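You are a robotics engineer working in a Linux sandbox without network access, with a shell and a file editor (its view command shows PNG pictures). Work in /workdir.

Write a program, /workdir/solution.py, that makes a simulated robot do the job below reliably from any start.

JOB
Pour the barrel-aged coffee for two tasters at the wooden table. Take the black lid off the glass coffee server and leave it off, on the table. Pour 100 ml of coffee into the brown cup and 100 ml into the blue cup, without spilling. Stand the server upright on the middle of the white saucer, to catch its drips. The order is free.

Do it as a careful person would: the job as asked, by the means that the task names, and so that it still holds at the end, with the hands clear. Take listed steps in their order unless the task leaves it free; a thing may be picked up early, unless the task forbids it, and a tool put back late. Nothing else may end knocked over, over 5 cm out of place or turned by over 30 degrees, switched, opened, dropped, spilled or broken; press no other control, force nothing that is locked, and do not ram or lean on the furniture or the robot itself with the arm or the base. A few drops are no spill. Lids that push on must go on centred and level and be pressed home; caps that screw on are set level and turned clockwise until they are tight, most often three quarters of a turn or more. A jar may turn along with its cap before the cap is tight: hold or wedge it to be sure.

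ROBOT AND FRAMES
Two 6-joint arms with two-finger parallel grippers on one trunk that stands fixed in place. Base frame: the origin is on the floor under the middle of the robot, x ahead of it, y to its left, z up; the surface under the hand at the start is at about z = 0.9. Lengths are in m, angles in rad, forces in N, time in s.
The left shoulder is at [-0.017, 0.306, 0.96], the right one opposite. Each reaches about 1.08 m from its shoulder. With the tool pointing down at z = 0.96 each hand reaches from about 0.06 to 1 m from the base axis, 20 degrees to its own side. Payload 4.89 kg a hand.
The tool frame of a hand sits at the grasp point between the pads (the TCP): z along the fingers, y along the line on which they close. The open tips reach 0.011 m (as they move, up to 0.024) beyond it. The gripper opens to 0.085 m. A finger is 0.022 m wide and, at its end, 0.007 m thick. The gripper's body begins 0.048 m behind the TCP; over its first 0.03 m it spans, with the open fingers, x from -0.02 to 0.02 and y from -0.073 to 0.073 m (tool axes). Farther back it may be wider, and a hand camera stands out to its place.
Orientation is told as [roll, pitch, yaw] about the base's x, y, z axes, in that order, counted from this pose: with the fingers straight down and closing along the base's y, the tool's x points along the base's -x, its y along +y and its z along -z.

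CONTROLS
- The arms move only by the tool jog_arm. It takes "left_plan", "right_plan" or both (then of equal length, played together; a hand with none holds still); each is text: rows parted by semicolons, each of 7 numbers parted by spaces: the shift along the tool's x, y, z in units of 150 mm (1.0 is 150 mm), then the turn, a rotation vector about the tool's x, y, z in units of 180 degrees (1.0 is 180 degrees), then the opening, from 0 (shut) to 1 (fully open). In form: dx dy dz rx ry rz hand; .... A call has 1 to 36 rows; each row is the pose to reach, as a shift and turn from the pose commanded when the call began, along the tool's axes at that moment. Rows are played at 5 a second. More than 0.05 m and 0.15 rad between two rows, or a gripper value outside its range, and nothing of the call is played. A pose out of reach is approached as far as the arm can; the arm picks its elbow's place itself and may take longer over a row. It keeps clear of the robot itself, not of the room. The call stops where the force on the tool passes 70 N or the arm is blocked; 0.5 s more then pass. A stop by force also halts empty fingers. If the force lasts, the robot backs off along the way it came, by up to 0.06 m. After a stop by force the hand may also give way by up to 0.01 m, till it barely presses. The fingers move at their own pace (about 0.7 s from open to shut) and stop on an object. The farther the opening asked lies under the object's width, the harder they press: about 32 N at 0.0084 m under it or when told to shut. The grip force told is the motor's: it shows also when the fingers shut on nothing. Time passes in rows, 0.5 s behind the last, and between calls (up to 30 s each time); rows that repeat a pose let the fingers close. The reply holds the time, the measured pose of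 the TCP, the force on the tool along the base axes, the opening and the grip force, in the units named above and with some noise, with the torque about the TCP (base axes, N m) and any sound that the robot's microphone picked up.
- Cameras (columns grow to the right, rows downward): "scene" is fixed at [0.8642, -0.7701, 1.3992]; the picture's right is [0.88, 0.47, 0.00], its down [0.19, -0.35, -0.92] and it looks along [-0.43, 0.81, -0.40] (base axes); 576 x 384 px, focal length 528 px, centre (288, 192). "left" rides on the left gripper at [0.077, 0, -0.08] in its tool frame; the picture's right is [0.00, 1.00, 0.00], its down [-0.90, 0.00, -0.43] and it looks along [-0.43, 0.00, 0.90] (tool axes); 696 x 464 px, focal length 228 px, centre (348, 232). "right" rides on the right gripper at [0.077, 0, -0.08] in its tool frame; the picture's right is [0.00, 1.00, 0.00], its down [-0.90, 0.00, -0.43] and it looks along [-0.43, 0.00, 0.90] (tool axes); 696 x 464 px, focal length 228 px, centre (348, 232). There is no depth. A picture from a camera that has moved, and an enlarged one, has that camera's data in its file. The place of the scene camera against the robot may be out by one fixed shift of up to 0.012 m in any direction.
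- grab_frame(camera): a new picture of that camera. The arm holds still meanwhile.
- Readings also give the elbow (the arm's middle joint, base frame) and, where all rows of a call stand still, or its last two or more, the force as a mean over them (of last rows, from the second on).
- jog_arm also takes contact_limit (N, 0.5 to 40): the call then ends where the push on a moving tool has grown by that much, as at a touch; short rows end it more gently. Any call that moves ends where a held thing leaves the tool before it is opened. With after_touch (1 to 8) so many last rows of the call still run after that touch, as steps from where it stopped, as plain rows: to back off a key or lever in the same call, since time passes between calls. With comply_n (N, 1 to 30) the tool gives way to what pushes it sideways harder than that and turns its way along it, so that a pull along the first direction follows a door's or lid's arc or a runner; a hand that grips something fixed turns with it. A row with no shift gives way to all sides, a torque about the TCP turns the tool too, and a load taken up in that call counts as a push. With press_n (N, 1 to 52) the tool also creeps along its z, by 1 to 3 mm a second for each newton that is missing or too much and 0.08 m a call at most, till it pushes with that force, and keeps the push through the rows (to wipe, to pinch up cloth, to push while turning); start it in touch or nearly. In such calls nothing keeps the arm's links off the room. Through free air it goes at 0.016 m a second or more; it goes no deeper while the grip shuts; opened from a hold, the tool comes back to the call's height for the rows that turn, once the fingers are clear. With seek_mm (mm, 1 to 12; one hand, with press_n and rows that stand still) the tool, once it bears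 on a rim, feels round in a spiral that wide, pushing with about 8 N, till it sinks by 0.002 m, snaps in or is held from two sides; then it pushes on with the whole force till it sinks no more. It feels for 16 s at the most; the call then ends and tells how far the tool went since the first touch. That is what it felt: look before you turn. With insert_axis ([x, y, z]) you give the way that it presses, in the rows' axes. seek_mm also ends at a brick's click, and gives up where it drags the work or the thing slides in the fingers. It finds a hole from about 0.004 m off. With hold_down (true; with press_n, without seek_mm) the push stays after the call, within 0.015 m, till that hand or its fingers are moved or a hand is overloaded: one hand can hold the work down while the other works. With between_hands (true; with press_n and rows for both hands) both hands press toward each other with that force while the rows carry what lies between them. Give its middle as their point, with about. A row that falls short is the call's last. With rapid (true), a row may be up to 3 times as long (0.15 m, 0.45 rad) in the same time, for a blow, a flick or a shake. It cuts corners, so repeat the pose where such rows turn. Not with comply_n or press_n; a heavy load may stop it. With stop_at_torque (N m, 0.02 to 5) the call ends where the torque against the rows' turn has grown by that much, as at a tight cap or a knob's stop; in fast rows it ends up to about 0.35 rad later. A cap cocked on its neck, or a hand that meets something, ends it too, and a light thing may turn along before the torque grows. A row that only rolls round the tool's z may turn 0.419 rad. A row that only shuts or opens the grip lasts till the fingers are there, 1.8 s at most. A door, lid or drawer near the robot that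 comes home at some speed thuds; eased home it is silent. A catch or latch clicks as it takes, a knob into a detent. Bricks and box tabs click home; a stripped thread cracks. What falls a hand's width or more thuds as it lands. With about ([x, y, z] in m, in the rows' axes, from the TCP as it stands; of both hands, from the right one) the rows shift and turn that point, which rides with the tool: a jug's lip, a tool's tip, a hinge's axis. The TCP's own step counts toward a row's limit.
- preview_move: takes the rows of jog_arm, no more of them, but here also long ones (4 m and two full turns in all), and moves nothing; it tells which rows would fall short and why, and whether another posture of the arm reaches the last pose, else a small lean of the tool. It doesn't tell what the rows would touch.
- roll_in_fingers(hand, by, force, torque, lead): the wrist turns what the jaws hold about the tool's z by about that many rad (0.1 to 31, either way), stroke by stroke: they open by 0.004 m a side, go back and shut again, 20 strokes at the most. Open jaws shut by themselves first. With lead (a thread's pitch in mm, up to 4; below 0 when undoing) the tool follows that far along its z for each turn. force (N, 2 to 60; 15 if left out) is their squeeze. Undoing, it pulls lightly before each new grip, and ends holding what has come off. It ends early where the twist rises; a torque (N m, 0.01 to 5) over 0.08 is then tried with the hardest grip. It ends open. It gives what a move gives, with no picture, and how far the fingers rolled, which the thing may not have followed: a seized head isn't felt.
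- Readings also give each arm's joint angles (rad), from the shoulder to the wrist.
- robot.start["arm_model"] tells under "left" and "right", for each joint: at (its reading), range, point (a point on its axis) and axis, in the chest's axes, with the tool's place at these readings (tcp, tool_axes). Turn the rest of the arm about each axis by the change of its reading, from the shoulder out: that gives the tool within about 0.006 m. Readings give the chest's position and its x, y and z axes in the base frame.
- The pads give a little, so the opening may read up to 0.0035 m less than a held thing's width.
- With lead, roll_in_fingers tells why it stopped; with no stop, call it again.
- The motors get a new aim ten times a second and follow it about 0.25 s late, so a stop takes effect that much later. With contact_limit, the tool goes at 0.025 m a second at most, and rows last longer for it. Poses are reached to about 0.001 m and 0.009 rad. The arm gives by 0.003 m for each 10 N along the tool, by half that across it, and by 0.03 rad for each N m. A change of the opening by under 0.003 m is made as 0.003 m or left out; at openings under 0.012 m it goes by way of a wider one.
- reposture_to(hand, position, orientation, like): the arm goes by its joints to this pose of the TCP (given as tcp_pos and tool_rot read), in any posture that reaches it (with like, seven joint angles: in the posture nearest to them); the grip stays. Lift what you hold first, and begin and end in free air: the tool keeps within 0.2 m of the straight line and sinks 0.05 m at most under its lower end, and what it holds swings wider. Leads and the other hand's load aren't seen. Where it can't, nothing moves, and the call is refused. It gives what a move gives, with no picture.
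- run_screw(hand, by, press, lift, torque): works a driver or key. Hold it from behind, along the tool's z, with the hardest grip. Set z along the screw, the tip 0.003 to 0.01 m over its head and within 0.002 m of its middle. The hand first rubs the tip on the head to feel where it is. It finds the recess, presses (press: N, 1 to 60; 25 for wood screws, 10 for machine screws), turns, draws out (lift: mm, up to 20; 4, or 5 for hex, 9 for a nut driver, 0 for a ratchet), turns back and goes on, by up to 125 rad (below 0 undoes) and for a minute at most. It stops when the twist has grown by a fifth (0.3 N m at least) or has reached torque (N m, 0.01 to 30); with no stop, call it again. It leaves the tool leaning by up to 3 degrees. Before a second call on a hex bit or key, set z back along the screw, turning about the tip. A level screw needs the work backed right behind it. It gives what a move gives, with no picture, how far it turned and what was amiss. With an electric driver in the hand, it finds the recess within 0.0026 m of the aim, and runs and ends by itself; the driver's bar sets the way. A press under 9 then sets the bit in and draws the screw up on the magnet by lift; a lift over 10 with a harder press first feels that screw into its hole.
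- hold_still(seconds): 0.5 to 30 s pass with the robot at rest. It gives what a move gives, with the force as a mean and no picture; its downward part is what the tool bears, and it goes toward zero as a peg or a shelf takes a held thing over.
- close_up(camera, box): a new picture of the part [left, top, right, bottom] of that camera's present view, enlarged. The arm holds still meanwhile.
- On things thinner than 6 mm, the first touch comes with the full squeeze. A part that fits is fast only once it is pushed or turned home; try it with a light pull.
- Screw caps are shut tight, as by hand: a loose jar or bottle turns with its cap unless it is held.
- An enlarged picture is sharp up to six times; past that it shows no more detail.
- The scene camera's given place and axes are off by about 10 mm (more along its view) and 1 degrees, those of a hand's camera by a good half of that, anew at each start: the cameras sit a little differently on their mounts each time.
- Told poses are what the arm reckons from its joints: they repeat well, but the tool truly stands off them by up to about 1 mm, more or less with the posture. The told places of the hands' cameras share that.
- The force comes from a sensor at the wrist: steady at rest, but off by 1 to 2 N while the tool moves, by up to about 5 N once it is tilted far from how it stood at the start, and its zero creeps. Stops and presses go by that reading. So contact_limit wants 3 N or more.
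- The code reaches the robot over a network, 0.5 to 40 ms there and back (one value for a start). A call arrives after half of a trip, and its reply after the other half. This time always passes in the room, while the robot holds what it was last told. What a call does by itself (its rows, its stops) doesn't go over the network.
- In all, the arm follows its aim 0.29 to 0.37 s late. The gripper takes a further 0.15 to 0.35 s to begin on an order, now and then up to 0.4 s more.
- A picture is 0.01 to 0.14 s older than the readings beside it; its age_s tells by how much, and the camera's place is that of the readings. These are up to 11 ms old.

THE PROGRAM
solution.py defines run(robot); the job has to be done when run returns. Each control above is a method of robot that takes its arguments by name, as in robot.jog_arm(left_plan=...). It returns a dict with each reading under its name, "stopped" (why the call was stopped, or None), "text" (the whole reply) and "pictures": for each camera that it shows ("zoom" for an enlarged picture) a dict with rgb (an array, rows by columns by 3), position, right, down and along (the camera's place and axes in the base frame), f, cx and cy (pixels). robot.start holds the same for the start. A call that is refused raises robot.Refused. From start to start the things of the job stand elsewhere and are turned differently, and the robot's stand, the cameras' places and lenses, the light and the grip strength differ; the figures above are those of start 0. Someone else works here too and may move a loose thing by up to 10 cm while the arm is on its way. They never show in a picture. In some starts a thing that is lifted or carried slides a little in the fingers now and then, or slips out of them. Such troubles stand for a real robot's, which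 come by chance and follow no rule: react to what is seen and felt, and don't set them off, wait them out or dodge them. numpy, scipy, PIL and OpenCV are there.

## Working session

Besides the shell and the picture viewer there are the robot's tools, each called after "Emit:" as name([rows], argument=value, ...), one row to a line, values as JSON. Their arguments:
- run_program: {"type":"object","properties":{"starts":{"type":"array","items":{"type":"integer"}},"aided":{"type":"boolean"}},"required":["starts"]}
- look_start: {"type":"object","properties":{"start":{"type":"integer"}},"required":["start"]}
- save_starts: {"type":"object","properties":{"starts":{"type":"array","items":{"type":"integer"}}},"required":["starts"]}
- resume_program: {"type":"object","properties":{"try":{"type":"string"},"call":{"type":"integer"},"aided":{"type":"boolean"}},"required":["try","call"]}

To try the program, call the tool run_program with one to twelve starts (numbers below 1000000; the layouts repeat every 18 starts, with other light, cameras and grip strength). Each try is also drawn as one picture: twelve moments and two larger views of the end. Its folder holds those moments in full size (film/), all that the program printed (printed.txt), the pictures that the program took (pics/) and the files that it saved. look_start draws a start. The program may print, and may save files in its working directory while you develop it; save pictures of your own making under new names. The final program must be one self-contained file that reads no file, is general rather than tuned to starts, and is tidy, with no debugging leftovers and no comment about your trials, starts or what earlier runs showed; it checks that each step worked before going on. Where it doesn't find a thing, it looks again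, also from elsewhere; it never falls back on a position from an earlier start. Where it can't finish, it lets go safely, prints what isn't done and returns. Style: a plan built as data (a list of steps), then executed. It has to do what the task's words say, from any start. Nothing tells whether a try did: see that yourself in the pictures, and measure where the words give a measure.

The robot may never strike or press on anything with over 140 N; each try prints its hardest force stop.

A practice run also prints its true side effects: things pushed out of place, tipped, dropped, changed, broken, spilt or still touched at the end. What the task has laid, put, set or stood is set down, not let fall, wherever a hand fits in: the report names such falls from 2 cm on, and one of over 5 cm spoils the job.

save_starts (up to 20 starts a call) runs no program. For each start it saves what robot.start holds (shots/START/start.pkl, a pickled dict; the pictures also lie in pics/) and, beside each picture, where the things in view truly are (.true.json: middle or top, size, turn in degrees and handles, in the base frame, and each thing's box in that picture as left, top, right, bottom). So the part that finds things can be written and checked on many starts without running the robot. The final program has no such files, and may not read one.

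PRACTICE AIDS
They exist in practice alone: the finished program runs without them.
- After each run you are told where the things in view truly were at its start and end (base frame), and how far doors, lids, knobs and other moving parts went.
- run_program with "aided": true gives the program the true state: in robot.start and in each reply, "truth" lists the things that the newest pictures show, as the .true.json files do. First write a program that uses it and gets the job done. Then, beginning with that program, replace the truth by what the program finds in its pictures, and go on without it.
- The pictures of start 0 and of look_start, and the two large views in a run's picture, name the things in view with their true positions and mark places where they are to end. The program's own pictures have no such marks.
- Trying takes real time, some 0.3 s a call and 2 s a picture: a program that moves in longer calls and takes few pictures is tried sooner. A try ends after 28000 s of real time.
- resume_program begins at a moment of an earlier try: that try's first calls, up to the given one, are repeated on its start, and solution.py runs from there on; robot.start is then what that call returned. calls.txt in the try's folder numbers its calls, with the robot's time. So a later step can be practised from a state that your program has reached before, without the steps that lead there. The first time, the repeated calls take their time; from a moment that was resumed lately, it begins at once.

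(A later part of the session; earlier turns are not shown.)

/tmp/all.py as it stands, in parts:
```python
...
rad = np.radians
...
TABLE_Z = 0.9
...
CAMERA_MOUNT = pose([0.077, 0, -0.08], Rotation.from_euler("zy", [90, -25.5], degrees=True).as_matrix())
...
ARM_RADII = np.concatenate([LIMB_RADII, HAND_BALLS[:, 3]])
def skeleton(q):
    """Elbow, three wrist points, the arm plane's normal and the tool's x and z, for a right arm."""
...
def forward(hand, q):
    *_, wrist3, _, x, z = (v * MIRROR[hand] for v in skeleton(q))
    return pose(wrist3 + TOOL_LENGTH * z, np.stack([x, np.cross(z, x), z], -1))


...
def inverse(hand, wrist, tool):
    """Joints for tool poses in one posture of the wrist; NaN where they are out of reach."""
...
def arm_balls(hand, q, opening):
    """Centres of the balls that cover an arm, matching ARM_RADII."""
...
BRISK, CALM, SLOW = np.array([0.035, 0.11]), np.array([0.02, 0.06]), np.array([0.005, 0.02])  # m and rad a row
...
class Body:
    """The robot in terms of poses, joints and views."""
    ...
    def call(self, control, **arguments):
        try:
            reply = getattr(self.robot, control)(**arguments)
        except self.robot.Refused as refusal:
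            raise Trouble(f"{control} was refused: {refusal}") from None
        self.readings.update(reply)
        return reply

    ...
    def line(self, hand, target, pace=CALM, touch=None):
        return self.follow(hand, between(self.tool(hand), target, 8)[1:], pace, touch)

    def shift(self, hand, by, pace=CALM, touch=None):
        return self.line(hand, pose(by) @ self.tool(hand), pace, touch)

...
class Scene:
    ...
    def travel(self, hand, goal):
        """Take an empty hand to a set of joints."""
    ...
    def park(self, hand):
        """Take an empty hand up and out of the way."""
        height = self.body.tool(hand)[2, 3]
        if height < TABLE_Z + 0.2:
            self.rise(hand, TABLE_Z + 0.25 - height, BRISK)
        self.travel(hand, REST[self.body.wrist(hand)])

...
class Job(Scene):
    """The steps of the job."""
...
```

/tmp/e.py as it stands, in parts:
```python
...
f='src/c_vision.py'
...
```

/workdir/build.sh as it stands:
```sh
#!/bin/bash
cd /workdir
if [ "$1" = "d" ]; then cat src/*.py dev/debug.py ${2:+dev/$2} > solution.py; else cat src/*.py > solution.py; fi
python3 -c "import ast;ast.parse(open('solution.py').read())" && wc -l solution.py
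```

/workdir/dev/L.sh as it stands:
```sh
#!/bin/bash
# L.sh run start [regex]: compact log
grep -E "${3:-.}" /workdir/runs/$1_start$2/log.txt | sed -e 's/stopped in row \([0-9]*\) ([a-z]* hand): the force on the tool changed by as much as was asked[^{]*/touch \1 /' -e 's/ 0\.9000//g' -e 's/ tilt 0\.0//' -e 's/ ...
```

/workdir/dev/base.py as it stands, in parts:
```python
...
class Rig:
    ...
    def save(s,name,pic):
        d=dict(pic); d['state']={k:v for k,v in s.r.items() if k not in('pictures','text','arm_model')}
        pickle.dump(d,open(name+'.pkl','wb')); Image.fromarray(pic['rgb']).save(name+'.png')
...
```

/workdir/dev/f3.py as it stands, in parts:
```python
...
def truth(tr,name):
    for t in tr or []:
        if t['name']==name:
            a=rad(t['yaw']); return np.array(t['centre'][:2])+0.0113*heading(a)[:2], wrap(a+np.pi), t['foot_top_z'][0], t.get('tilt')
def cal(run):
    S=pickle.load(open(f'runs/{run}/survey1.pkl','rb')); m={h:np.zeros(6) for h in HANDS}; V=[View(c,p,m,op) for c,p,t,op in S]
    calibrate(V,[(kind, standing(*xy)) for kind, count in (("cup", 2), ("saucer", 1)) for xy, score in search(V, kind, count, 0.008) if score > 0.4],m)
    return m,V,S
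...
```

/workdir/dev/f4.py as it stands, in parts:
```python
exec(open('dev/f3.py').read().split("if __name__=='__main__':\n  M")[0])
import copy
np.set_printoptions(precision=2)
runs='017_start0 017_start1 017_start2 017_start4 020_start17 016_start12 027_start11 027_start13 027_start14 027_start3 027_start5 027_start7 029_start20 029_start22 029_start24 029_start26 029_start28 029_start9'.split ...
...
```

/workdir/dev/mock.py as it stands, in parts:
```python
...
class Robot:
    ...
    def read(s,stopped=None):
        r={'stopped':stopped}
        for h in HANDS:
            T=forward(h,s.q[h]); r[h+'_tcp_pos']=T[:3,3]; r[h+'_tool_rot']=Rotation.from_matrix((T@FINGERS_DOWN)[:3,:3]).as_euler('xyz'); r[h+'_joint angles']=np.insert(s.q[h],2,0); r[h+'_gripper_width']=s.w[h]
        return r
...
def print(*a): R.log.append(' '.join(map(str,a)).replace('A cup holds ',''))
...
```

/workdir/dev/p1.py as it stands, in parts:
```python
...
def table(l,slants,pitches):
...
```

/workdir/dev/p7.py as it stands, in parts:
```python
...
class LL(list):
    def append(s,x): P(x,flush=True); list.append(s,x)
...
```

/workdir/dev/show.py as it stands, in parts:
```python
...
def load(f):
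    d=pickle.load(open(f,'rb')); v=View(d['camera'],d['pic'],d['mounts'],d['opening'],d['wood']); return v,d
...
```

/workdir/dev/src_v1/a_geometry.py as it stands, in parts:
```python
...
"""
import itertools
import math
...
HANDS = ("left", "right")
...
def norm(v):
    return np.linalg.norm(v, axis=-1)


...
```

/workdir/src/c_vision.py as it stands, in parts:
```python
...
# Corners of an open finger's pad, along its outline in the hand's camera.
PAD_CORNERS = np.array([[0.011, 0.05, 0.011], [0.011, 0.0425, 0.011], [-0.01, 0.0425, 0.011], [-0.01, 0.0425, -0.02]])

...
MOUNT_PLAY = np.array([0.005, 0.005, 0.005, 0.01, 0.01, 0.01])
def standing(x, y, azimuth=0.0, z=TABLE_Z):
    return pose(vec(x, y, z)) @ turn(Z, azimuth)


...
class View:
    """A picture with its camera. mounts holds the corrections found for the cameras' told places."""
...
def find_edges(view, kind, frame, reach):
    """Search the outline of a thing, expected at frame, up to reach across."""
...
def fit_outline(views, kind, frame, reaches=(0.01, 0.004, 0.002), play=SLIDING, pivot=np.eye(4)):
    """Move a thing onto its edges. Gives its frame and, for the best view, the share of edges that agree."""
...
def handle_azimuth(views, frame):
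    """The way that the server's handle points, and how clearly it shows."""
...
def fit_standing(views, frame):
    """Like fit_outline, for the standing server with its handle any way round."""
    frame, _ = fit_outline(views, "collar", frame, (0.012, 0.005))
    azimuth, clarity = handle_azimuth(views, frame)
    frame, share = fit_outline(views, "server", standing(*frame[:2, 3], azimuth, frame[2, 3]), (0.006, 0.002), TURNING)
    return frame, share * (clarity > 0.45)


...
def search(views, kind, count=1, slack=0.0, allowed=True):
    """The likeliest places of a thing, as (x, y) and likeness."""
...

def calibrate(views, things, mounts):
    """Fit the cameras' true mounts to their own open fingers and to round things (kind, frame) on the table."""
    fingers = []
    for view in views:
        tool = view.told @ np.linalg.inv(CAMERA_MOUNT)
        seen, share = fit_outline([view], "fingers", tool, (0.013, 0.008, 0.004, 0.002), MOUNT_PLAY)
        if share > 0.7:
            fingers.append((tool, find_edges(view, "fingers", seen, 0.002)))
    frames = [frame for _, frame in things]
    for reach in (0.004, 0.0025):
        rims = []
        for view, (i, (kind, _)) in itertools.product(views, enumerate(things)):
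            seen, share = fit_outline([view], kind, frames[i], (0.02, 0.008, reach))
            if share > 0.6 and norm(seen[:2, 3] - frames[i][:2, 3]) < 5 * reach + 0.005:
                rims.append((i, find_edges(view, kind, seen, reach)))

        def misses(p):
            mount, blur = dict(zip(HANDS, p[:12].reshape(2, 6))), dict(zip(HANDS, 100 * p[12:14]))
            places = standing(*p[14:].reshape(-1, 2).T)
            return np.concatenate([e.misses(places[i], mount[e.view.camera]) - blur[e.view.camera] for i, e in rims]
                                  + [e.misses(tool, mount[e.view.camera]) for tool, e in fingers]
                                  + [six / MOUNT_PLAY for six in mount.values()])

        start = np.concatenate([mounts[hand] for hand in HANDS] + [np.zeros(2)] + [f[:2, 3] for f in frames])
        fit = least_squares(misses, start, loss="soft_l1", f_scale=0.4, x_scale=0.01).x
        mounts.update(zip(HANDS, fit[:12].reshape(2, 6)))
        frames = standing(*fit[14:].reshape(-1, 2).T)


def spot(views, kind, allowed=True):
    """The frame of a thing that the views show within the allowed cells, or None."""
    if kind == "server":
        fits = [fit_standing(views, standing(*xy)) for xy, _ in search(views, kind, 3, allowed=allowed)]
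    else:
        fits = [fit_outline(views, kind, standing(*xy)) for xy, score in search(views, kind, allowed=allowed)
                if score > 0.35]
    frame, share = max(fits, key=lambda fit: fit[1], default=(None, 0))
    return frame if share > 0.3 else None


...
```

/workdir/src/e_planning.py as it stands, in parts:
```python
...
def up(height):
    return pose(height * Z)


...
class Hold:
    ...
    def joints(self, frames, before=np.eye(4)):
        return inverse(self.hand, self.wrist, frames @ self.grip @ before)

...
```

```bash
cd /workdir; export OMP_NUM_THREADS=1 OPENBLAS_NUM_THREADS=1; python3 - <<'E'
import sys; sys.path.insert(0,'dev'); from ed import *
sub('src/c_vision.py','''PAD_CORNERS = np.array([[0.011, 0.05, 0.011], [0.011, 0.0425, 0.011], [-0.01, 0.0425, 0.011], [-0.01, 0.0425, -0.02]])''',
'''PAD_CORNERS = np.array([[0.0087, 0.05, 0.0105], [0.0087, 0.0425, 0.0105], [-0.011, 0.0427, 0.0105],
                        [-0.011, 0.0427, -0.02]])''')
cut('src/c_vision.py','def calibrate(','def spot(','''def finger_edges(views):
    """The tool's pose and the edges of its open fingers, from one hand's views merged for the most wood behind."""
    merged, pictures = copy.copy(views[0]), np.array([view.rgb for view in views])
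    merged.rgb = np.take_along_axis(pictures, (pictures[..., :1] - pictures[..., 2:]).argmax(0)[None], 0)[0]
    tool = merged.told @ np.linalg.inv(CAMERA_MOUNT)
    seen, share = fit_outline([merged], "fingers", tool, (0.013, 0.008, 0.004, 0.002), MOUNT_PLAY)
    return [(tool, find_edges(merged, "fingers", seen, 0.003))] if share > 0.7 else []


def calibrate(views, things, mounts):
    """Fit the cameras' true mounts to their own open fingers and to round things (kind, frame) on the table."""
    fingers = [found for hand in HANDS for found in finger_edges([v for v in views if v.camera == hand])]
    frames = [frame for _, frame in things]
    for reach in (0.004, 0.0025):
        rims = []
        for view, (i, (kind, _)) in itertools.product(views, enumerate(things)):
            seen, share = fit_outline([view], kind, frames[i], (0.02, 0.008, reach))
            if share > 0.6 and norm(seen[:2, 3] - frames[i][:2, 3]) < 5 * reach + 0.005:
                rims.append((i, find_edges(view, kind, seen, reach)))

        def misses(p):
            mount, blur = dict(zip(HANDS, p[:12].reshape(2, 6))), dict(zip(HANDS, 100 * p[12:16].reshape(2, 2)))
            places = standing(*p[16:].reshape(-1, 2).T)
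            return np.concatenate(
                [e.misses(places[i], mount[e.view.camera]) - blur[e.view.camera][0] for i, e in rims]
                + [2 * (e.misses(tool, mount[e.view.camera]) - blur[e.view.camera][1]) for tool, e in fingers]
                + [six / MOUNT_PLAY for six in mount.values()] + list(blur.values()))

        start = np.concatenate([mounts[hand] for hand in HANDS] + [np.zeros(4)] + [f[:2, 3] for f in frames])
        fit = least_squares(misses, start, loss="soft_l1", f_scale=0.4, x_scale=0.01).x
        mounts.update(zip(HANDS, fit[:12].reshape(2, 6)))
        frames = standing(*fit[16:].reshape(-1, 2).T)


''')
sub('src/a_geometry.py','import itertools','import copy\nimport itertools')
E
(python3 dev/f3.py 027_start11 027_start13 027_start14 027_start3 027_start5 027_start7 029_start11 > /tmp/a.txt &  python3 dev/f3.py 029_start14 029_start20 029_start22 029_start24 029_start26 029_start28 029_start9 >/tmp/b.txt; wait); cat /tmp/a.txt /tmp/b.txt
```

```text
027_start11 fs 0.65 l [ 4.6 -3.1 -2.3 -0.   3.2 -4.3] [ 2.8  0.7 -0.   0.4 -0.2  6.1] r [-1.7  2.5  1.5  5.9  3.2 -5.4] [ 2.2  1.5 -0.5  0.9 -0.1  6.5]
027_start13 fs 0.95 l [-2.4  3.2 -6.3 -4.1 -2.5 12.2] [ 0.7  0.4  0.1 -0.1 -0.1  7.6] r [ 0.2  0.1 -3.2  3.   3.1 -6.7] [ 1.9  1.3  0.9  0.9 -0.6  6. ]
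027_start14 fs 0.69 l [-0.9 -3.3  4.9 -4.8  2.1  5.2] [ 1.7  1.8 -1.   1.3 -0.2  6.3] r [ -0.5  -3.3  -3.4   7.2 -12.5   6.6] [ 0.6  0.9  0.7  0.5 -0.2  5.7]
027_start3 fs 0.85 l [-6.1 -0.4 -2.8  1.8 -8.1  2.3]  r [ 1.5  0.9 -6.9  4.3  2.6  6.1] [ 2.9  2.1 -0.9  1.4 -0.2  6.7]
027_start5 fs 0.53 l [-0.7  6.6  0.1  1.5  5.2 -1.4] [ 0.5  1.1  0.1  1.  -0.4  5.5] r [0.4 2.2 7.  0.3 8.5 3.9] 
027_start7 fs 0.59 l [-1.   6.5  5.2  1.2 -6.9  8.3] [ 1.7  1.4 -1.1  0.8 -0.5  7.6] r [-0.1 -3.2 -7.1  9.  -1.6  2.3] [ 3.4  2.9  0.7  2.5 -0.2  7.3]
029_start11 fs 0.59 l [ 4.6 -3.1 -2.4 -0.   3.1 -3.9] [ 1.5  1.   0.4  0.4 -0.1  5.3] r [-1.6  2.5  1.6  5.7  3.1 -5. ] [ 1.   0.5 -0.4 -0.1  0.7  7.4]
029_start14 fs 0.70 l [-0.9 -3.3  4.9 -4.7  2.   5. ] [ 1.9  2.  -0.6  1.7 -0.4  5.9] r [ -0.5  -3.3  -3.2   7.2 -12.4   6.3] 
029_start20 fs 0.71 l [-0.6  6.1 -5.5  7.4 -1.2 -4.4] [ 0.6  0.5  0.4 -0.   0.4  7.4] r [ -9.5  -2.1   3.1   5.7  -4.5 -12.1] [ 1.8  2.   1.2  1.3 -0.1  6.7]
029_start22 fs 0.60 l [-0.2 -3.7  5.8  5.3 -4.2 -6. ]  r [  7.1   2.4   2.9   7.9   3.5 -16.4] [ 7.5  3.6  0.7  3.4 -0.3  5.7]
029_start24 fs 0.73 l [ 2.1 -2.2  3.1 -6.2 -4.   1.2]  r [ 0.  -2.8 -7.   3.6 -3.2  3.5] [ 2.5  2.1  0.2  1.6 -0.2  6.4]
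029_start26 fs 0.83 l [-3.6  2.2  6.1  3.   2.1 -2.8]  r [  0.8  -1.2 -13.2  -9.9   5.3  -7.3] [ 3.   2.7  0.5  2.6 -0.5  5.8]
029_start28 fs 0.56 l [  3.1  -1.9 -10.1   1.1   7.9  10.1]  r [  2.8   3.2   5.2  -2.3 -10.1   2.7] [ 0.7  0.7 -0.6 -0.2  0.6  6.8]
029_start9 fs 0.54 l [-1.9  1.4  2.2 -4.8 -4.4  9.8]  r [ 5.3  4.2  2.8 -7.1 -0.7  1.7] [3.1 2.9 0.5 2.7 0.1 7.1]
```

```bash
cd /workdir; W=170 dev/L.sh 029 14 '^\[[0-9]+ [0-9]+s\] (>|!|held|STOP|PREV|TEXT|stands)' | head -40; cat runs/029_start14/printed.txt; cat dev/p7.py; cat dev/p8.py
```

```text
[38 54s] > identify
[38 54s] stands right 10 0.8665 0.2179 az -63.3 share 0.73 moved [2.5 3.9 0. ] [ 0. 0. -63.3] T(0.8649 0.2171 az -63 tilt 0)
[38 54s] > grasp_lid left 0.8641 0.2179 1.0369 az -180.0 tilt 172.0
[45 71s] STOP touch 6 {'left': ([0.8627, 0.2174, 1.0357], [-0.8, -1.4, 2.3], 0.0644)}
[48 75s] > lay_lid_down left
[52 81s] STOP touch 6 {'left': ([0.7555, 0.3338, 0.9346], [-0.3, -0.2, 1.2], 0.0452)}
[56 85s] > pick_up_server
[56 85s] > reach_handle ('left', -1, '+1/p23/s0')
[62 119s] stands left 1 0.8644 0.2194 az -63.1 share 0.56 moved [-2.3 -1.3 0. ] [0. 0. 0.2] T(0.8639 0.2181 az -63 tilt 0)
[65 121s] stands left 1 0.8654 0.2199 az -64.4 share 0.56 moved [0.1 1.1 0. ] [ 0. 0. -1.3] T(0.8639 0.2181 az -63 tilt 0)
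[80 141s] held left 1 0.8664 0.2168 0.9987 az -62.9 tilt 1.8 share 0.47 moved [ 2.9 -0.8 -1.6] [ 0.4 -2. 1.4] T(0.8667 0.2190 0.9940 az -62 tilt 1)
[80 141s] > carry 0.3400 0.0700 0.9900 az -120.0
[80 141s] ! carry: no clear way for the server
[80 141s] > carry 0.7400 -0.1300 0.9900 az -100.0
[80 141s] ! carry: no clear way for the server
[80 141s] > carry 0.7000 -0.1700 0.9400 az -100.0
[80 141s] ! carry: no clear way for the server
[80 141s] > carry 0.3800 0.0700 0.9900 az -140.0
[80 141s] ! carry: no clear way for the server
[80 141s] > carry 0.3000 0.1500 0.9900 az -120.0
[80 141s] ! carry: no clear way for the server
[80 141s] > carry 0.3400 0.1900 0.9900 az -100.0
[80 141s] ! carry: no clear way for the server
[80 141s] > carry 0.6939 -0.0281 0.9910 az -130.0
[80 141s] ! carry: no clear way for the server
[80 141s] > carry 0.7156 -0.0406 0.9910 az -110.0
[80 141s] ! carry: no clear way for the server
[80 141s] > carry 0.7042 -0.0353 0.9910 az -120.0
[80 141s] ! carry: no clear way for the server
[80 141s] > carry 0.7402 -0.0449 0.9910 az -90.0
[80 141s] ! carry: no clear way for the server
[80 141s] > carry 0.3400 0.0700 0.9900 az -120.0
[80 141s] ! carry: no clear way for the server
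[80 141s] > carry 0.7400 -0.1300 0.9900 az -100.0
[80 141s] ! carry: no clear way for the server
[80 141s] > carry 0.7000 -0.1700 0.9400 az -100.0
[80 141s] ! carry: no clear way for the server
[80 141s] > carry 0.3800 0.0700 0.9900 az -140.0
[80 141s] ! carry: no clear way for the server
[80 141s] > carry 0.3000 0.1500 0.9900 az -120.0
Could not pour 100 ml into one cup: there is no clear way for the server.
Could not pour 100 ml into one cup: there is no clear way for the server.
Could not pour 100 ml into one cup: there is no clear way for the server.
Could not pour 100 ml into one cup: there is no clear way for the server.
Could not pour 100 ml into one cup: there is no clear way for the server.
Could not let go safely: there is no clear way for the server.
Could not let go safely: there is no clear way for the server.
Could not let go safely: there is no clear way for the server.
Could not let go safely: there is no clear way for the server.
Could not let go safely: there is no clear way for the server.
Not done: pour 100 ml into one cup; pour 100 ml into the other cup; stand the server on the middle of the saucer; take the hands clear.
import sys; args=sys.argv[1:]; sys.argv=sys.argv[:1]
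exec(open('dev/mock.py').read())
P=builtins.print
class LL(list):
    def append(s,x): P(x,flush=True); list.append(s,x)
_ca2=Job.carry
def ca2(s,f):
    try: _ca2(s,f)
    except NoWay as e: q=s.hold.joints(f); P('  noway',e,f[:3,3],np.degrees(azimuth_of(f)).round(),q,s.body.joints(s.hold.hand),s.space(s.hold.hand).gap(q,s.hold.grip),s.space(s.hold.hand).gap(s.body.joints(s.hold.hand),s.hold.grip),s.held_server()[:3,3],np.degrees(azimuth_of(s.held_server())).round()); raise
Job.carry=ca2
_ch=Chart.__init__
def ch(s,sc,goals):
    _ch(s,sc,goals); tot=s.outlook(goals,np.zeros(len(HOOKS))); P('chart',goals,tot.min()); r=s.risks.reshape(-1,len(s.frames)); take=r[:,s.stops==3].min(1)
    for g in goals:
        b=r[:,s.stops==g].min(1)
        P(' goal',g,*['%s/b%d %.2f (az%.0f z%.0f take %.2f n%d);'%(ID[id(HOOKS[k//3])],k%3,b[k],np.degrees(azimuth_of(f:=s.frames[s.stops==g][np.argmin(r[k,s.stops==g])])),f[2,3]*1000-991,take[k],np.isfinite(r[k,s.stops==3]).sum()) for k in np.argsort(b+take.clip(max=1))[:int(args[1]) if len(args)>1 else 4]])
Chart.__init__=ch
i=int(args[0]); R=Robot(i%18); R.log=LL(); R.l=L[i] if i<18 else perturbed(L[i%18],np.random.default_rng(i)); R.left=300; R.vol={}
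run(R)
import sys; args=sys.argv[1:]; sys.argv=sys.argv[:1]
exec(open('dev/mock.py').read())
P=builtins.print
i=int(args[0]); R=Robot(i%18); R.log=[]; R.l=L[i] if i<18 else perturbed(L[i%18],np.random.default_rng(i)); R.left=300; R.vol={}
j=Job(R); j.identify([]); P(R.l)
for goal in (0,1):
    P('goal',goal,j.cups[goal][:2,3]); out=[]
    for hold in HOOKS:
        azimuth, lift = combos(AZIMUTHS, [0, 0.025, 0.045])
        frames = beside_cup(j.cups[goal], azimuth, lift)
        q = hold.joints(tilted(frames, POUR_TILTS))
        q[~(np.abs(np.diff(q, axis=1)) < 0.9).all((1, 2))] = np.nan
        ease=j.work_space(hold.hand, goal).ease(q, hold.grip).min(1)
        risks = hold.risk + tightness(ease) + 250 * lift ** 2
        for k in np.argsort(risks)[:2]:
            if np.isfinite(risks[k]):
                space = j.watch_space(hold, tilted(frames[k], rad([0, 70])))
                out.append((risks[k],ID[id(hold)],np.degrees(azimuth[k]).round(),lift[k],round(ease[k],3),j.lookouts(space, "cup", j.cups[goal], 150)[1].max(initial=0).round(2),j.lookouts(space, "cup", j.cups[goal])[1].max(initial=0).round(2),q[k,0],q[k,-1]))
    for o in sorted(out,key=lambda o:o[0])[:int(args[1]) if len(args)>1 else 12]: P('  %.2f'%o[0],*o[1:])
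```

```bash
cd /workdir; W=190 dev/L.sh 029 28 '^\[[0-9]+ [0-9]+s\] (>|!|held|STOP|PREV|TEXT|stands|mounts)' | head -70; python3 -c "
import pickle;L=pickle.load(open('dev/layouts.pkl','rb'))
import numpy as np
for i in (10,11,14):
    l=L[i];print(i,{k:np.round(v,2).tolist() for k,v in l.items() if k!='other'});print([(n,round(x,2),round(y,2),np.round(s,3).tolist()) for n,x,y,a,s in l['other']])"
```

```text
[38 54s] > identify
[38 54s] mounts 3 {'left': array([ 2.148, -2.124, -9.665, 0.839, 9.442, 9.751]), 'right': array([ 3.162, 2.13 , 5.783, -4.442, -10.407, 2.174])}
[38 54s] ! identify: the server is not to be seen
[72 108s] > identify
[72 108s] mounts 3 {'left': array([ 2.378, -2.094, -9.775, 0.988, 8.824, 10.356]), 'right': array([ 3.858, 3.512, 5.491, -1.185, -12.386, 2.191])}
[72 108s] ! identify: the server is not to be seen
[106 160s] > identify
[106 160s] mounts 3 {'left': array([ 2.093, -0.93 , -9.395, 3.619, 9.147, 9.908]), 'right': array([ 3.055, 2.436, 6.143, -3.42 , -10.437, 3.269])}
[106 160s] stands right 10 0.4028 -0.1109 az -48.6 share 0.60 moved [-1.2 -0.9 0. ] [ 0. 0. -48.6] T(0.4016 -0.1115 az -49 tilt 0)
[106 160s] > grasp_lid right 0.4028 -0.1109 1.0355 az -160.0 tilt 180.0
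[113 176s] STOP touch 5 {'right': ([0.4026, -0.1107, 1.0345], [1.1, -0.5, 1.2], 0.0645)}
[116 179s] > lay_lid_down right
[120 185s] STOP touch 6 {'right': ([0.5678, -0.1101, 0.9327], [0.2, -0.2, 0.7], 0.0456)}
[124 189s] > pick_up_server
[124 189s] > reach_handle ('right', 1, '-1/p23/s0')
[127 221s] stands right 1 0.4008 -0.1124 az -48.6 share 0.55 moved [-0.3 -2.5 0. ] [ 0. 0. -0.] T(0.4006 -0.1115 az -49 tilt 0)
[130 223s] stands right 1 0.4005 -0.1120 az -48.5 share 0.67 moved [-0.4 0. 0. ] [0. 0. 0.1] T(0.4006 -0.1115 az -49 tilt 0)
[143 240s] held right 1 0.4021 -0.1122 0.9982 az -47.8 tilt 2.8 share 0.33 moved [ 1. 1.1 -1. ] [ 2.1 -1.6 0.6] T(0.4007 -0.1123 0.9970 az -50 tilt 1)
[143 240s] > carry 0.3999 -0.0028 0.9910 az -100.0
[145 247s] > watch cup 0.4124 0.0681 az 0.0
[149 251s] held right 1 0.3996 -0.0022 0.9922 az -101.8 tilt 2.2 share 0.34 moved [-0.7 0.1 0.3] [-1.8 0.8 -1.7] T(0.4025 -0.0040 0.9890 az -103 tilt 2)
[201 325s] > carry 0.3545 0.1897 0.9910 az -150.0
[205 334s] > watch cup 0.4169 0.2257 az 0.0
[209 339s] held right 1 0.3531 0.1920 0.9899 az -147.0 tilt 0.9 share 0.55 moved [-0.1 -2.5 -2.2] [1.2 0.3 3.3] T(0.3531 0.1901 0.9880 az -153 tilt 1)
[243 397s] > carry 0.9407 0.0750 0.9990 az 160.0
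[247 409s] > watch saucer 0.9407 0.0750 az 0.0
[250 414s] > set_down 0.9420 0.0756 0.9090 az 160.0
[251 414s] held right 1 0.9413 0.0775 0.9978 az 166.5 tilt 4.8 share 0.65 moved [-0.1 -2.7 -0.5] [ 4.9 -0. 6.4] T(0.9415 0.0790 0.9910 az 159 tilt 5)
[255 420s] STOP stopped in row 10 (right hand): the arm was blocked (forearm on something outside); the commanded po {'right': ([0.8662, 0.0932, 1.0185], [-3.0, -2.0, -5.1], 0.0108)}
[255 420s] ! set_down: stopped in row 10 (right hand): the arm was blocked (forearm on something outside); the commanded pose is now the measured one
[255 420s] > carry 0.9420 0.0756 0.9990 az 170.0
[261 435s] > watch saucer 0.9420 0.0756 az 0.0
[264 440s] > set_down 0.9419 0.0757 0.9090 az 170.0
[265 440s] held right 1 0.9416 0.0735 0.9987 az 171.1 tilt 2.5 share 0.65 moved [ 0.3 1.8 -0.2] [ 2.4 -0.3 1.2] T(0.9408 0.0727 0.9950 az 163 tilt 3)
[267 442s] STOP stopped in row 6 (right hand): the arm was blocked; the commanded pose is now the measured one {'right': ([0.8624, 0.0796, 1.0099], [-3.3, -1.8, -4.6], 0.0108)}
[267 442s] ! set_down: stopped in row 6 (right hand): the arm was blocked; the commanded pose is now the measured one
10 {'cups': [[0.42, 0.22, 2.81], [0.41, 0.07, 0.03]], 'server': [0.4, -0.11, -0.86], 'saucer': [0.94, 0.07]}
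[('coffee bag', np.float64(0.55), np.float64(0.38), [0.107, 0.075, 0.184])]
11 {'cups': [[1.01, -0.05, 2.53], [1.04, -0.21, 3.33]], 'server': [0.9, 0.16, -0.49], 'saucer': [0.4, 0.02]}
[('kitchen scale', np.float64(0.56), np.float64(0.23), [0.17, 0.22, 0.018]), ('teaspoon', np.float64(0.57), np.float64(-0.23), [0.14, 0.029, 0.014]), ('coffee bag', np.float64(0.89), np.float64(-0.29), [0.107, 0.075, 0.184])]
14 {'cups': [[0.99, -0.03, 2.39], [0.74, 0.03, 0.16]], 'server': [0.86, 0.22, -1.1], 'saucer': [0.28, -0.08]}
[('kitchen scale', np.float64(0.56), np.float64(0.23), [0.17, 0.22, 0.018]), ('teaspoon', np.float64(0.57), np.float64(-0.23), [0.14, 0.029, 0.014]), ('coffee bag', np.float64(0.82), np.float64(-0.33), [0.107, 0.075, 0.184])]
```

```bash
cd /workdir; export OMP_NUM_THREADS=1 OPENBLAS_NUM_THREADS=1; cat runs/029_start28/printed.txt; cat > dev/s1.py <<'E'
exec(open('dev/f3.py').read().split("if __name__=='__main__':\n  M")[0])
np.set_printoptions(precision=3)
for f in sys.argv[1:]:
    run=f.split('/')[1]; m,V,S=cal(run)
    S=pickle.load(open(f,'rb')); V=[View(c,p,m,op) for c,p,t,op in S]
    T=[truth(t,'coffee server') for _,_,t,_ in S]; T=[t for t in T if t][0]
    out=[]
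    for xy,sc in search(V,'server',4):
        fr,sh=fit_outline(V,'collar',standing(*xy,0,TABLE_Z if T[2]<0.903 else 0.909),(0.012,0.005)); az,cl=handle_azimuth(V,fr); f2,s2=fit_standing(V,standing(*xy))
        out.append('d%.0f sc%.2f -> d%.0f sh%.2f cl%.2f s%.2f'%(norm(xy-T[0])*1000,sc,norm(fr[:2,3]-T[0])*1000,sh,cl,s2))
    print(f[5:-4],' | '.join(out),flush=True)
E
ls runs/029*/survey*.pkl | xargs -P2 -n4 python3 dev/s1.py
```

```text
Could not find the server, the cups and the saucer: the server is not to be seen.
Could not find the server, the cups and the saucer: the server is not to be seen.
A cup holds 99 ml.
A cup holds 99 ml.
Could not stand the server on the middle of the saucer: stopped in row 10 (right hand): the arm was blocked (forearm on something outside); the commanded pose is now the measured one.
Could not stand the server on the middle of the saucer: stopped in row 6 (right hand): the arm was blocked; the commanded pose is now the measured one.
Could not let go safely: there is no clear way for the server.
Not done: stand the server on the middle of the saucer; take the hands clear.
029_start22/survey2 d2 sc0.64 -> d3 sh0.68 cl0.69 s0.70 | d266 sc0.60 -> d263 sh0.10 cl0.06 s0.00 | d541 sc0.29 -> d545 sh0.22 cl0.33 s0.00 | d354 sc0.29 -> d360 sh0.09 cl0.05 s0.00
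029_start11/survey1 d6 sc0.63 -> d1 sh0.75 cl0.72 s0.73 | d342 sc0.49 -> d342 sh0.11 cl0.20 s0.00 | d399 sc0.29 -> d390 sh0.09 cl0.16 s0.00 | d250 sc0.28 -> d250 sh0.08 cl0.01 s0.00
029_start22/survey3 d4 sc0.65 -> d2 sh0.72 cl0.59 s0.77 | d264 sc0.53 -> d264 sh0.11 cl-0.02 s0.00 | d527 sc0.30 -> d529 sh0.19 cl-0.06 s0.00 | d265 sc0.29 -> d259 sh0.12 cl0.01 s0.00
029_start14/survey1 d3 sc0.58 -> d2 sh0.68 cl0.91 s0.78 | d310 sc0.52 -> d310 sh0.09 cl0.19 s0.00 | d584 sc0.35 -> d590 sh0.21 cl0.28 s0.00 | d350 sc0.28 -> d343 sh0.14 cl0.09 s0.00
029_start22/survey4 d324 sc0.58 -> d321 sh0.15 cl0.25 s0.00 | d475 sc0.38 -> d476 sh0.28 cl-0.21 s0.00 | d536 sc0.35 -> d532 sh0.08 cl0.10 s0.00 | d337 sc0.35 -> d343 sh0.06 cl0.18 s0.00
029_start20/survey1 d302 sc0.56 -> d301 sh0.10 cl0.08 s0.00 | d1 sc0.47 -> d0 sh0.52 cl0.62 s0.59 | d391 sc0.29 -> d392 sh0.10 cl0.03 s0.00 | d622 sc0.29 -> d621 sh0.15 cl-0.17 s0.00
029_start22/survey5 d267 sc0.60 -> d256 sh0.07 cl0.07 s0.00 | d12 sc0.32 -> d3 sh0.90 cl0.87 s0.58 | d377 sc0.29 -> d381 sh0.12 cl0.28 s0.00 | d252 sc0.29 -> d254 sh0.10 cl0.04 s0.00
029_start22/survey1 d2 sc0.62 -> d2 sh0.51 cl0.67 s0.62 | d278 sc0.55 -> d285 sh0.10 cl0.08 s0.00 | d541 sc0.30 -> d542 sh0.24 cl0.26 s0.00 | d365 sc0.27 -> d365 sh0.09 cl0.12 s0.00
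029_start24/survey1 d302 sc0.52 -> d308 sh0.12 cl0.10 s0.00 | d6 sc0.44 -> d3 sh0.51 cl0.74 s0.67 | d392 sc0.27 -> d389 sh0.15 cl0.02 s0.00 | d496 sc0.26 -> d501 sh0.19 cl0.05 s0.00
029_start28/survey3 d3 sc0.55 -> d1 sh0.59 cl0.60 s0.69 | d404 sc0.54 -> d403 sh0.09 cl-0.00 s0.00 | d535 sc0.33 -> d537 sh0.18 cl0.30 s0.00 | d491 sc0.27 -> d487 sh0.10 cl0.09 s0.00
029_start26/survey1 d219 sc0.51 -> d226 sh0.11 cl0.08 s0.00 | d3 sc0.45 -> d2 sh0.60 cl0.61 s0.72 | d310 sc0.26 -> d308 sh0.08 cl0.02 s0.00 | d599 sc0.24 -> d597 sh0.09 cl0.04 s0.00
029_start9/survey1 d2 sc0.64 -> d1 sh0.58 cl0.80 s0.68 | d304 sc0.54 -> d302 sh0.09 cl0.06 s0.00 | d389 sc0.30 -> d388 sh0.13 cl0.02 s0.00 | d383 sc0.26 -> d383 sh0.10 cl0.07 s0.00
029_start28/survey1 d408 sc0.55 -> d413 sh0.07 cl0.06 s0.00 | d7 sc0.55 -> d1 sh0.61 cl0.44 s0.00 | d544 sc0.28 -> d544 sh0.15 cl0.12 s0.00 | d495 sc0.28 -> d495 sh0.10 cl0.12 s0.00
029_start28/survey2 d396 sc0.61 -> d393 sh0.11 cl0.00 s0.00 | d3 sc0.54 -> d1 sh0.63 cl0.45 s0.67 | d483 sc0.32 -> d485 sh0.10 cl0.03 s0.00 | d542 sc0.28 -> d546 sh0.16 cl0.27 s0.00
```

```bash
cd /workdir; ls runs/029_start28 | grep -v pkl; ls runs/029_start28/film; tail -15 runs/029_start28/calls.txt | cut -c1-250; python3 - <<'E'
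exec(open('dev/show.py').read().split("if __name__")[0])
np.set_printoptions(precision=3)
import glob
f=sorted(glob.glob('runs/029_start28/v251*'))[0]; v,d=load(f)
tool=v.told@np.linalg.inv(CAMERA_MOUNT); g=np.linalg.inv(d['after'])@tool
T=standing(0.942,0.0756,rad(160),0.909)@g; print(T[:3,3]); T[2,3]=1.0185
q=inverse('right',1,T); print(q); B=arm_balls('right',q,0.01); print(np.c_[B[10:25],B[10:25,2]-ARM_RADII[10:25]])
for t in d['truth']: print(t['name'],t['centre'],t.get('size'))
for c,p,tr,op in pickle.load(open('runs/029_start28/survey1.pkl','rb'))[3:4]:
    for t in tr: print(t['name'],t['centre'],t.get('size'))
E
```

```text
calls.txt
film
film.png
log.txt
pics
printed.txt
solution.py
00_0s.png
01_21s.png
02_54s.png
03_75s.png
04_99s.png
05_122s.png
06_170s.png
07_218s.png
08_257s.png
09_304s.png
10_390s.png
11_442s.png
253 416.7 s jog_arm
254 416.7 s preview_move
255 420.1 s jog_arm
256 426.1 s preview_move
257 428.1 s jog_arm
258 428.1 s preview_move
259 432.7 s jog_arm
260 432.8 s preview_move
261 434.6 s jog_arm
262 434.9 s preview_move
263 439.9 s jog_arm
264 439.9 s grab_frame
265 440.0 s grab_frame
266 440.6 s preview_move
267 442.3 s jog_arm
[0.866 0.094 0.995]
[0.228 1.044 0.998 3.169 0.708 2.977]
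[[ 0.416 -0.33   1.174  1.134]
 [ 0.459 -0.32   1.151  1.111]
 [ 0.501 -0.31   1.129  1.089]
 [ 0.544 -0.3    1.107  1.067]
 [ 0.586 -0.29   1.085  1.045]
 [ 0.629 -0.281  1.062  1.022]
 [ 0.671 -0.271  1.04   1.   ]
 [ 0.714 -0.261  1.018  0.978]
 [ 0.757 -0.251  0.996  0.956]
 [ 0.761 -0.269  0.996  0.952]
 [ 0.748 -0.215  0.996  0.952]
 [ 0.736 -0.161  0.996  0.952]
 [ 0.722 -0.129  0.982  0.938]
 [ 0.746 -0.123  1.034  0.99 ]
 [ 0.77  -0.118  1.086  1.042]]
coffee server [0.931, 0.083, 1.057] [0.147, 0.124, 0.119]
coffee cup [0.404, 0.229, 0.929] [0.125, 0.099, 0.059]
coffee cup [0.424, 0.067, 0.929] [0.125, 0.099, 0.059]
saucer [0.941, 0.073, 0.91] [0.15, 0.148, 0.02]
teaspoon [0.83, 0.28, 0.907] [0.14, 0.029, 0.014]
kitchen scale tare button [0.926, -0.125, 0.919] None
kitchen scale [0.84, -0.18, 0.909] [0.17, 0.22, 0.018]
coffee bag [0.549, 0.381, 0.992] [0.107, 0.075, 0.184]
server lid [0.567, -0.111, 0.911] [0.079, 0.079, 0.022]
coffee server [0.409, -0.12, 0.96] [0.147, 0.124, 0.119]
coffee cup [0.404, 0.229, 0.929] [0.125, 0.099, 0.059]
coffee cup [0.424, 0.067, 0.929] [0.125, 0.099, 0.059]
saucer [0.941, 0.073, 0.91] [0.15, 0.148, 0.02]
server lid [0.402, -0.112, 1.017] [0.079, 0.079, 0.022]
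teaspoon [0.83, 0.28, 0.907] [0.14, 0.029, 0.014]
```

View /workdir/runs/029_start28/film/11_442s.png

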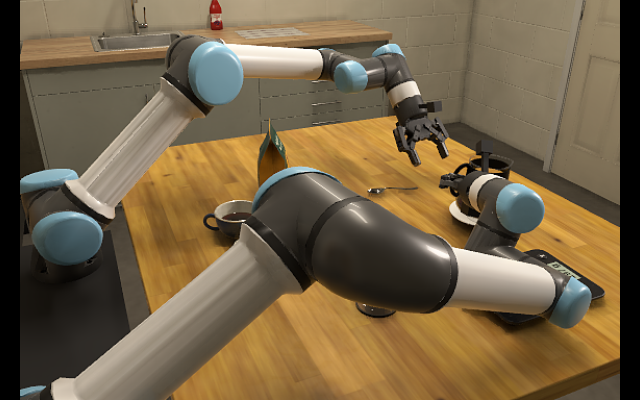

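```bash
cd /workdir; cat dev/y30.py | head -30; cat > dev/y32.py <<'E'

def run(robot):
    b=Body(robot); np.set_printoptions(precision=3)
    h='right'; q=b.joints(h); print(q, b.tool(h), forward(h,q)); B=arm_balls(h,q,0.01); print(np.c_[B[7:25],B[7:25,2]-ARM_RADII[7:25]]); print(b.readings['right_elbow'], skeleton(q)[0]); print(b.readings['text'])
E
./build.sh d y32.py
```

```text
def run(robot):
    b = Body(robot); h = 'right'
    def tr(tag):
        v = b.look(h); _Im.fromarray(v.rgb.astype(np.uint8)).save('m_%s.png' % tag)
        print(tag, b.tool(h)[:3, 3], b.width(h), _tr(v, 'server'))
    tr('a'); b.line(h, b.tool(h) @ back(-0.025)); tr('b'); b.grip(h, 0.021); tr('c')
    for k in range(6):
        b.line(h, b.tool(h) @ back(-0.006), SLOW); tr('d%d' % k)
1597 solution.py
```

Emit:
resume_program(try="029_start28", call=255, aided=true)

```text
start 28: the program ran to its end; ended at 420 s after 0 calls; force stops 0; side effects: server is still touched; picture: runs/031_start28/film.png
truly, at the start (base frame, m): coffee server middle [0.409, -0.12, 0.96], turned 131.0 degrees; coffee cup middle [0.404, 0.229, 0.929], turned -19.0 degrees; coffee cup middle [0.424, 0.067, 0.929], turned -178.0 degrees; saucer middle [0.941, 0.073, 0.91], turned -58.0 degrees; server lid middle [0.402, -0.112, 1.017], turned 131.0 degrees; coffee bag middle [0.549, 0.381, 0.992], turned 71.0 degrees
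truly, at the end (base frame, m): coffee server middle [0.932, 0.079, 0.994], turned -28.0 degrees; coffee cup middle [0.404, 0.229, 0.929], turned -19.0 degrees; coffee cup middle [0.424, 0.067, 0.929], turned -178.0 degrees; saucer middle [0.941, 0.073, 0.91], turned -58.0 degrees; teaspoon middle [0.83, 0.28, 0.907], turned 174.0 degrees; kitchen scale tare button middle [0.926, -0.125, 0.919], slid to -0.0 (shut 0.0, open 0.002); kitchen scale middle [0.84, -0.18, 0.909], turned 90.0 degrees; server lid middle [0.567, -0.111, 0.911], turned 131.0 degrees; coffee bag middle [0.549, 0.381, 0.992], turned 71.0 degrees
truly, parts that move: kitchen scale tare button slides from 0 (shut) to 2 (open) mm: -0 at the start, -0 to -0 on the way, -0 at the end
[0.229 1.045 1.002 3.19  0.71  2.971] [[ 0.259  0.876  0.407  0.866]
 [ 0.174 -0.457  0.872  0.093]
 [ 0.95  -0.155 -0.271  1.018]
 [ 0.     0.     0.     1.   ]] [[ 0.259  0.877  0.405  0.865]
 [ 0.174 -0.455  0.873  0.094]
 [ 0.95  -0.156 -0.27   1.019]
 [ 0.     0.     0.     1.   ]]
[[ 0.413 -0.317  1.173  1.115]
 [ 0.4   -0.259  1.173  1.115]
 [ 0.386 -0.2    1.173  1.115]
 [ 0.416 -0.33   1.173  1.133]
 [ 0.459 -0.32   1.151  1.111]
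 [ 0.501 -0.31   1.128  1.088]
 [ 0.544 -0.3    1.106  1.066]
 [ 0.586 -0.29   1.083  1.043]
 [ 0.628 -0.28   1.061  1.021]
 [ 0.671 -0.27   1.039  0.999]
 [ 0.713 -0.261  1.016  0.976]
 [ 0.756 -0.251  0.994  0.954]
 [ 0.76  -0.269  0.994  0.95 ]
 [ 0.747 -0.215  0.994  0.95 ]
 [ 0.735 -0.161  0.994  0.95 ]
 [ 0.721 -0.128  0.98   0.936]
 [ 0.744 -0.123  1.032  0.988]
 [ 0.767 -0.118  1.085  1.041]]
[0.4171, -0.3302, 1.1729] [ 0.418 -0.337  1.173]
time: 420.1
left_tcp_pos: [0.9103, 0.2496, 0.9917]
left_tool_rot: [-0.002, 0.709, 1.744]
left_contact_force: [4.4, -0.7, -0.2]
left_moment: [0.07, 0.49, -0.34]
left_gripper_width: 0.0853
left_finger_force: 0.0
left_joint angles: [-0.145, 0.869, 0.0, 0.859, 1.756, 0.864, 1.609]
left_elbow: [0.3821, 0.4601, 1.2339]
right_tcp_pos: [0.8663, 0.0932, 1.0185]
right_tool_rot: [-0.52, 1.253, -2.55]
right_contact_force: [-3.0, -2.0, -5.1]
right_moment: [0.35, -0.09, -0.29]
right_gripper_width: 0.0108
right_finger_force: 22.4
right_joint angles: [0.229, 1.045, 0.0, 1.002, 3.19, 0.71, 2.971]
right_elbow: [0.4171, -0.3302, 1.1729]
right joints allow a turn about the tool's z of: [0.0, -5.934]
the right forearm leant on something, up to 80 N
chest position: [-0.0002, 0.0, 0.9599]
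chest axes: [[1.0, 0.0, -0.0001], [0.0, 1.0, 0.0], [0.0001, 0.0, 1.0]]
hardest press of base, trunk or arm so far: 81 N
stops so far: 1
stopped in row 10 (right hand): the arm was blocked (forearm on something outside); the commanded pose is now the measured one
```

```bash
cd /workdir; cat > dev/y32.py <<'E'

def run(robot):
    j=Job(robot); b=j.body; np.set_printoptions(precision=3); h='right'
    j.park('left'); j.park(h); b.opening[h]=0.0
    for q0,q1,q2,la,q4 in ((0.229,1.045,1.0,-1.57,0.45),(0.229,1.045,1.0,-1.15,0.35),(0.229,1.045,1.0,-2.0,0.5),(0.229,1.045,1.0,-0.3,-1.0),(0.229,1.045,1.0,-0.8,-1.0),(0.229,0.8,1.55,-0.3,-1.0)):
        q=np.array([q0,q1,q2,q1+q2-la,q4,2.9 if q4>0 else 0.0]); T=forward(h,q); w=np.sign(q4)
        T=up(1.02-skeleton(q)[1][2])@T
        j.travel(h,inverse(h,w,up(0.2)@T)); b.line(h,T); 
        for k in range(40):
            try: b.shift(h,-0.003*Z,SLOW)
            except Trouble as e: print(e); break
            if 'leant' in b.readings['text']: print([l for l in b.readings['text'].split('\n') if 'leant' in l]); break
        q=b.joints(h); B=arm_balls(h,q,0.0); low=B[:,2]-ARM_RADII; s=skeleton(q)
        print(la,q,'w1',s[1],'w2',s[2],'w3',s[3],'low',low[18:25],low[25:].min().round(3),flush=True)
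        _Im.fromarray(np.asarray(b.call('grab_frame',camera='scene')['pictures']['scene']['rgb'],np.uint8)).save('m_%.1f_%.1f.png'%(la,q1))
        b.shift(h,0.22*Z)
E
./build.sh d y32.py
```

```text
1609 solution.py
```

Emit:
run_program(starts=[11], aided=true)

```text
start 11: the program ran to its end; ended at 209 s after 275 calls; force stops 0; side effects: none; picture: runs/032_start11/film.png
truly, at the start (base frame, m): coffee server middle [0.907, 0.151, 0.96], turned 152.0 degrees; coffee cup middle [1.002, -0.045, 0.929], turned -35.0 degrees; coffee cup middle [1.03, -0.216, 0.929], turned 11.0 degrees; saucer middle [0.397, 0.02, 0.91], turned 76.0 degrees; kitchen scale tare button middle [0.474, 0.175, 0.919], slid to -0.0 (shut 0.0, open 0.002); kitchen scale middle [0.56, 0.23, 0.909], turned -90.0 degrees
truly, at the end (base frame, m): coffee server middle [0.907, 0.151, 0.96], turned 152.0 degrees; coffee cup middle [1.002, -0.045, 0.929], turned -35.0 degrees; coffee cup middle [1.03, -0.216, 0.929], turned 11.0 degrees; saucer middle [0.397, 0.02, 0.91], turned 76.0 degrees; kitchen scale tare button middle [0.474, 0.175, 0.919], slid to -0.0 (shut 0.0, open 0.002); kitchen scale middle [0.56, 0.23, 0.909], turned -90.0 degrees
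truly, parts that move: kitchen scale tare button slides from 0 (shut) to 2 (open) mm: -0 at the start, -0 to -0 on the way, -0 at the end
['the right forearm leant on something, up to 6 N']
-1.57 [0.227 1.089 0.997 3.658 0.445 2.902] w1 [ 0.759 -0.258  0.964] w2 [ 0.729 -0.128  0.964] w3 [ 0.729 -0.128  1.064] low [0.924 0.92  0.92  0.92  0.905 0.962 1.02 ] 0.999
['the right forearm leant on something, up to 13 N']
-1.15 [0.229 1.093 0.991 3.253 0.347 2.918] w1 [ 0.76  -0.257  0.963] w2 [ 0.73  -0.126  0.963] w3 [ 0.768 -0.117  1.055] low [0.923 0.919 0.919 0.919 0.905 0.958 1.011] 0.971
['the right forearm leant on something, up to 7 N']
-2.0 [0.23  1.082 1.011 4.084 0.503 2.896] w1 [ 0.756 -0.257  0.964] w2 [ 0.726 -0.127  0.964] w3 [ 0.686 -0.136  1.055] low [0.924 0.92  0.92  0.92  0.906 0.959 1.011] 1.007
['the right forearm leant on something, up to 9 N']
-0.3 [ 0.23   1.089  0.997  2.388 -1.005  0.003] w1 [ 0.759 -0.256  0.964] w2 [ 0.728 -0.126  0.964] w3 [ 0.821 -0.104  0.994] low [0.924 0.92  0.92  0.92  0.915 0.932 0.95 ] 0.937
['the right forearm leant on something, up to 8 N']
-0.8 [ 0.227  1.087  0.998  2.892 -1.     0.005] w1 [ 0.759 -0.259  0.965] w2 [ 0.729 -0.128  0.965] w3 [ 0.796 -0.112  1.037] low [0.925 0.921 0.921 0.921 0.91  0.952 0.993] 0.984
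['the right forearm leant on something, up to 7 N']
-0.3 [ 0.227  0.824  1.552  2.676 -0.995  0.002] w1 [ 0.629 -0.289  0.966] w2 [ 0.598 -0.158  0.966] w3 [ 0.691 -0.137  0.996] low [0.926 0.922 0.922 0.922 0.918 0.935 0.952] 0.939
```

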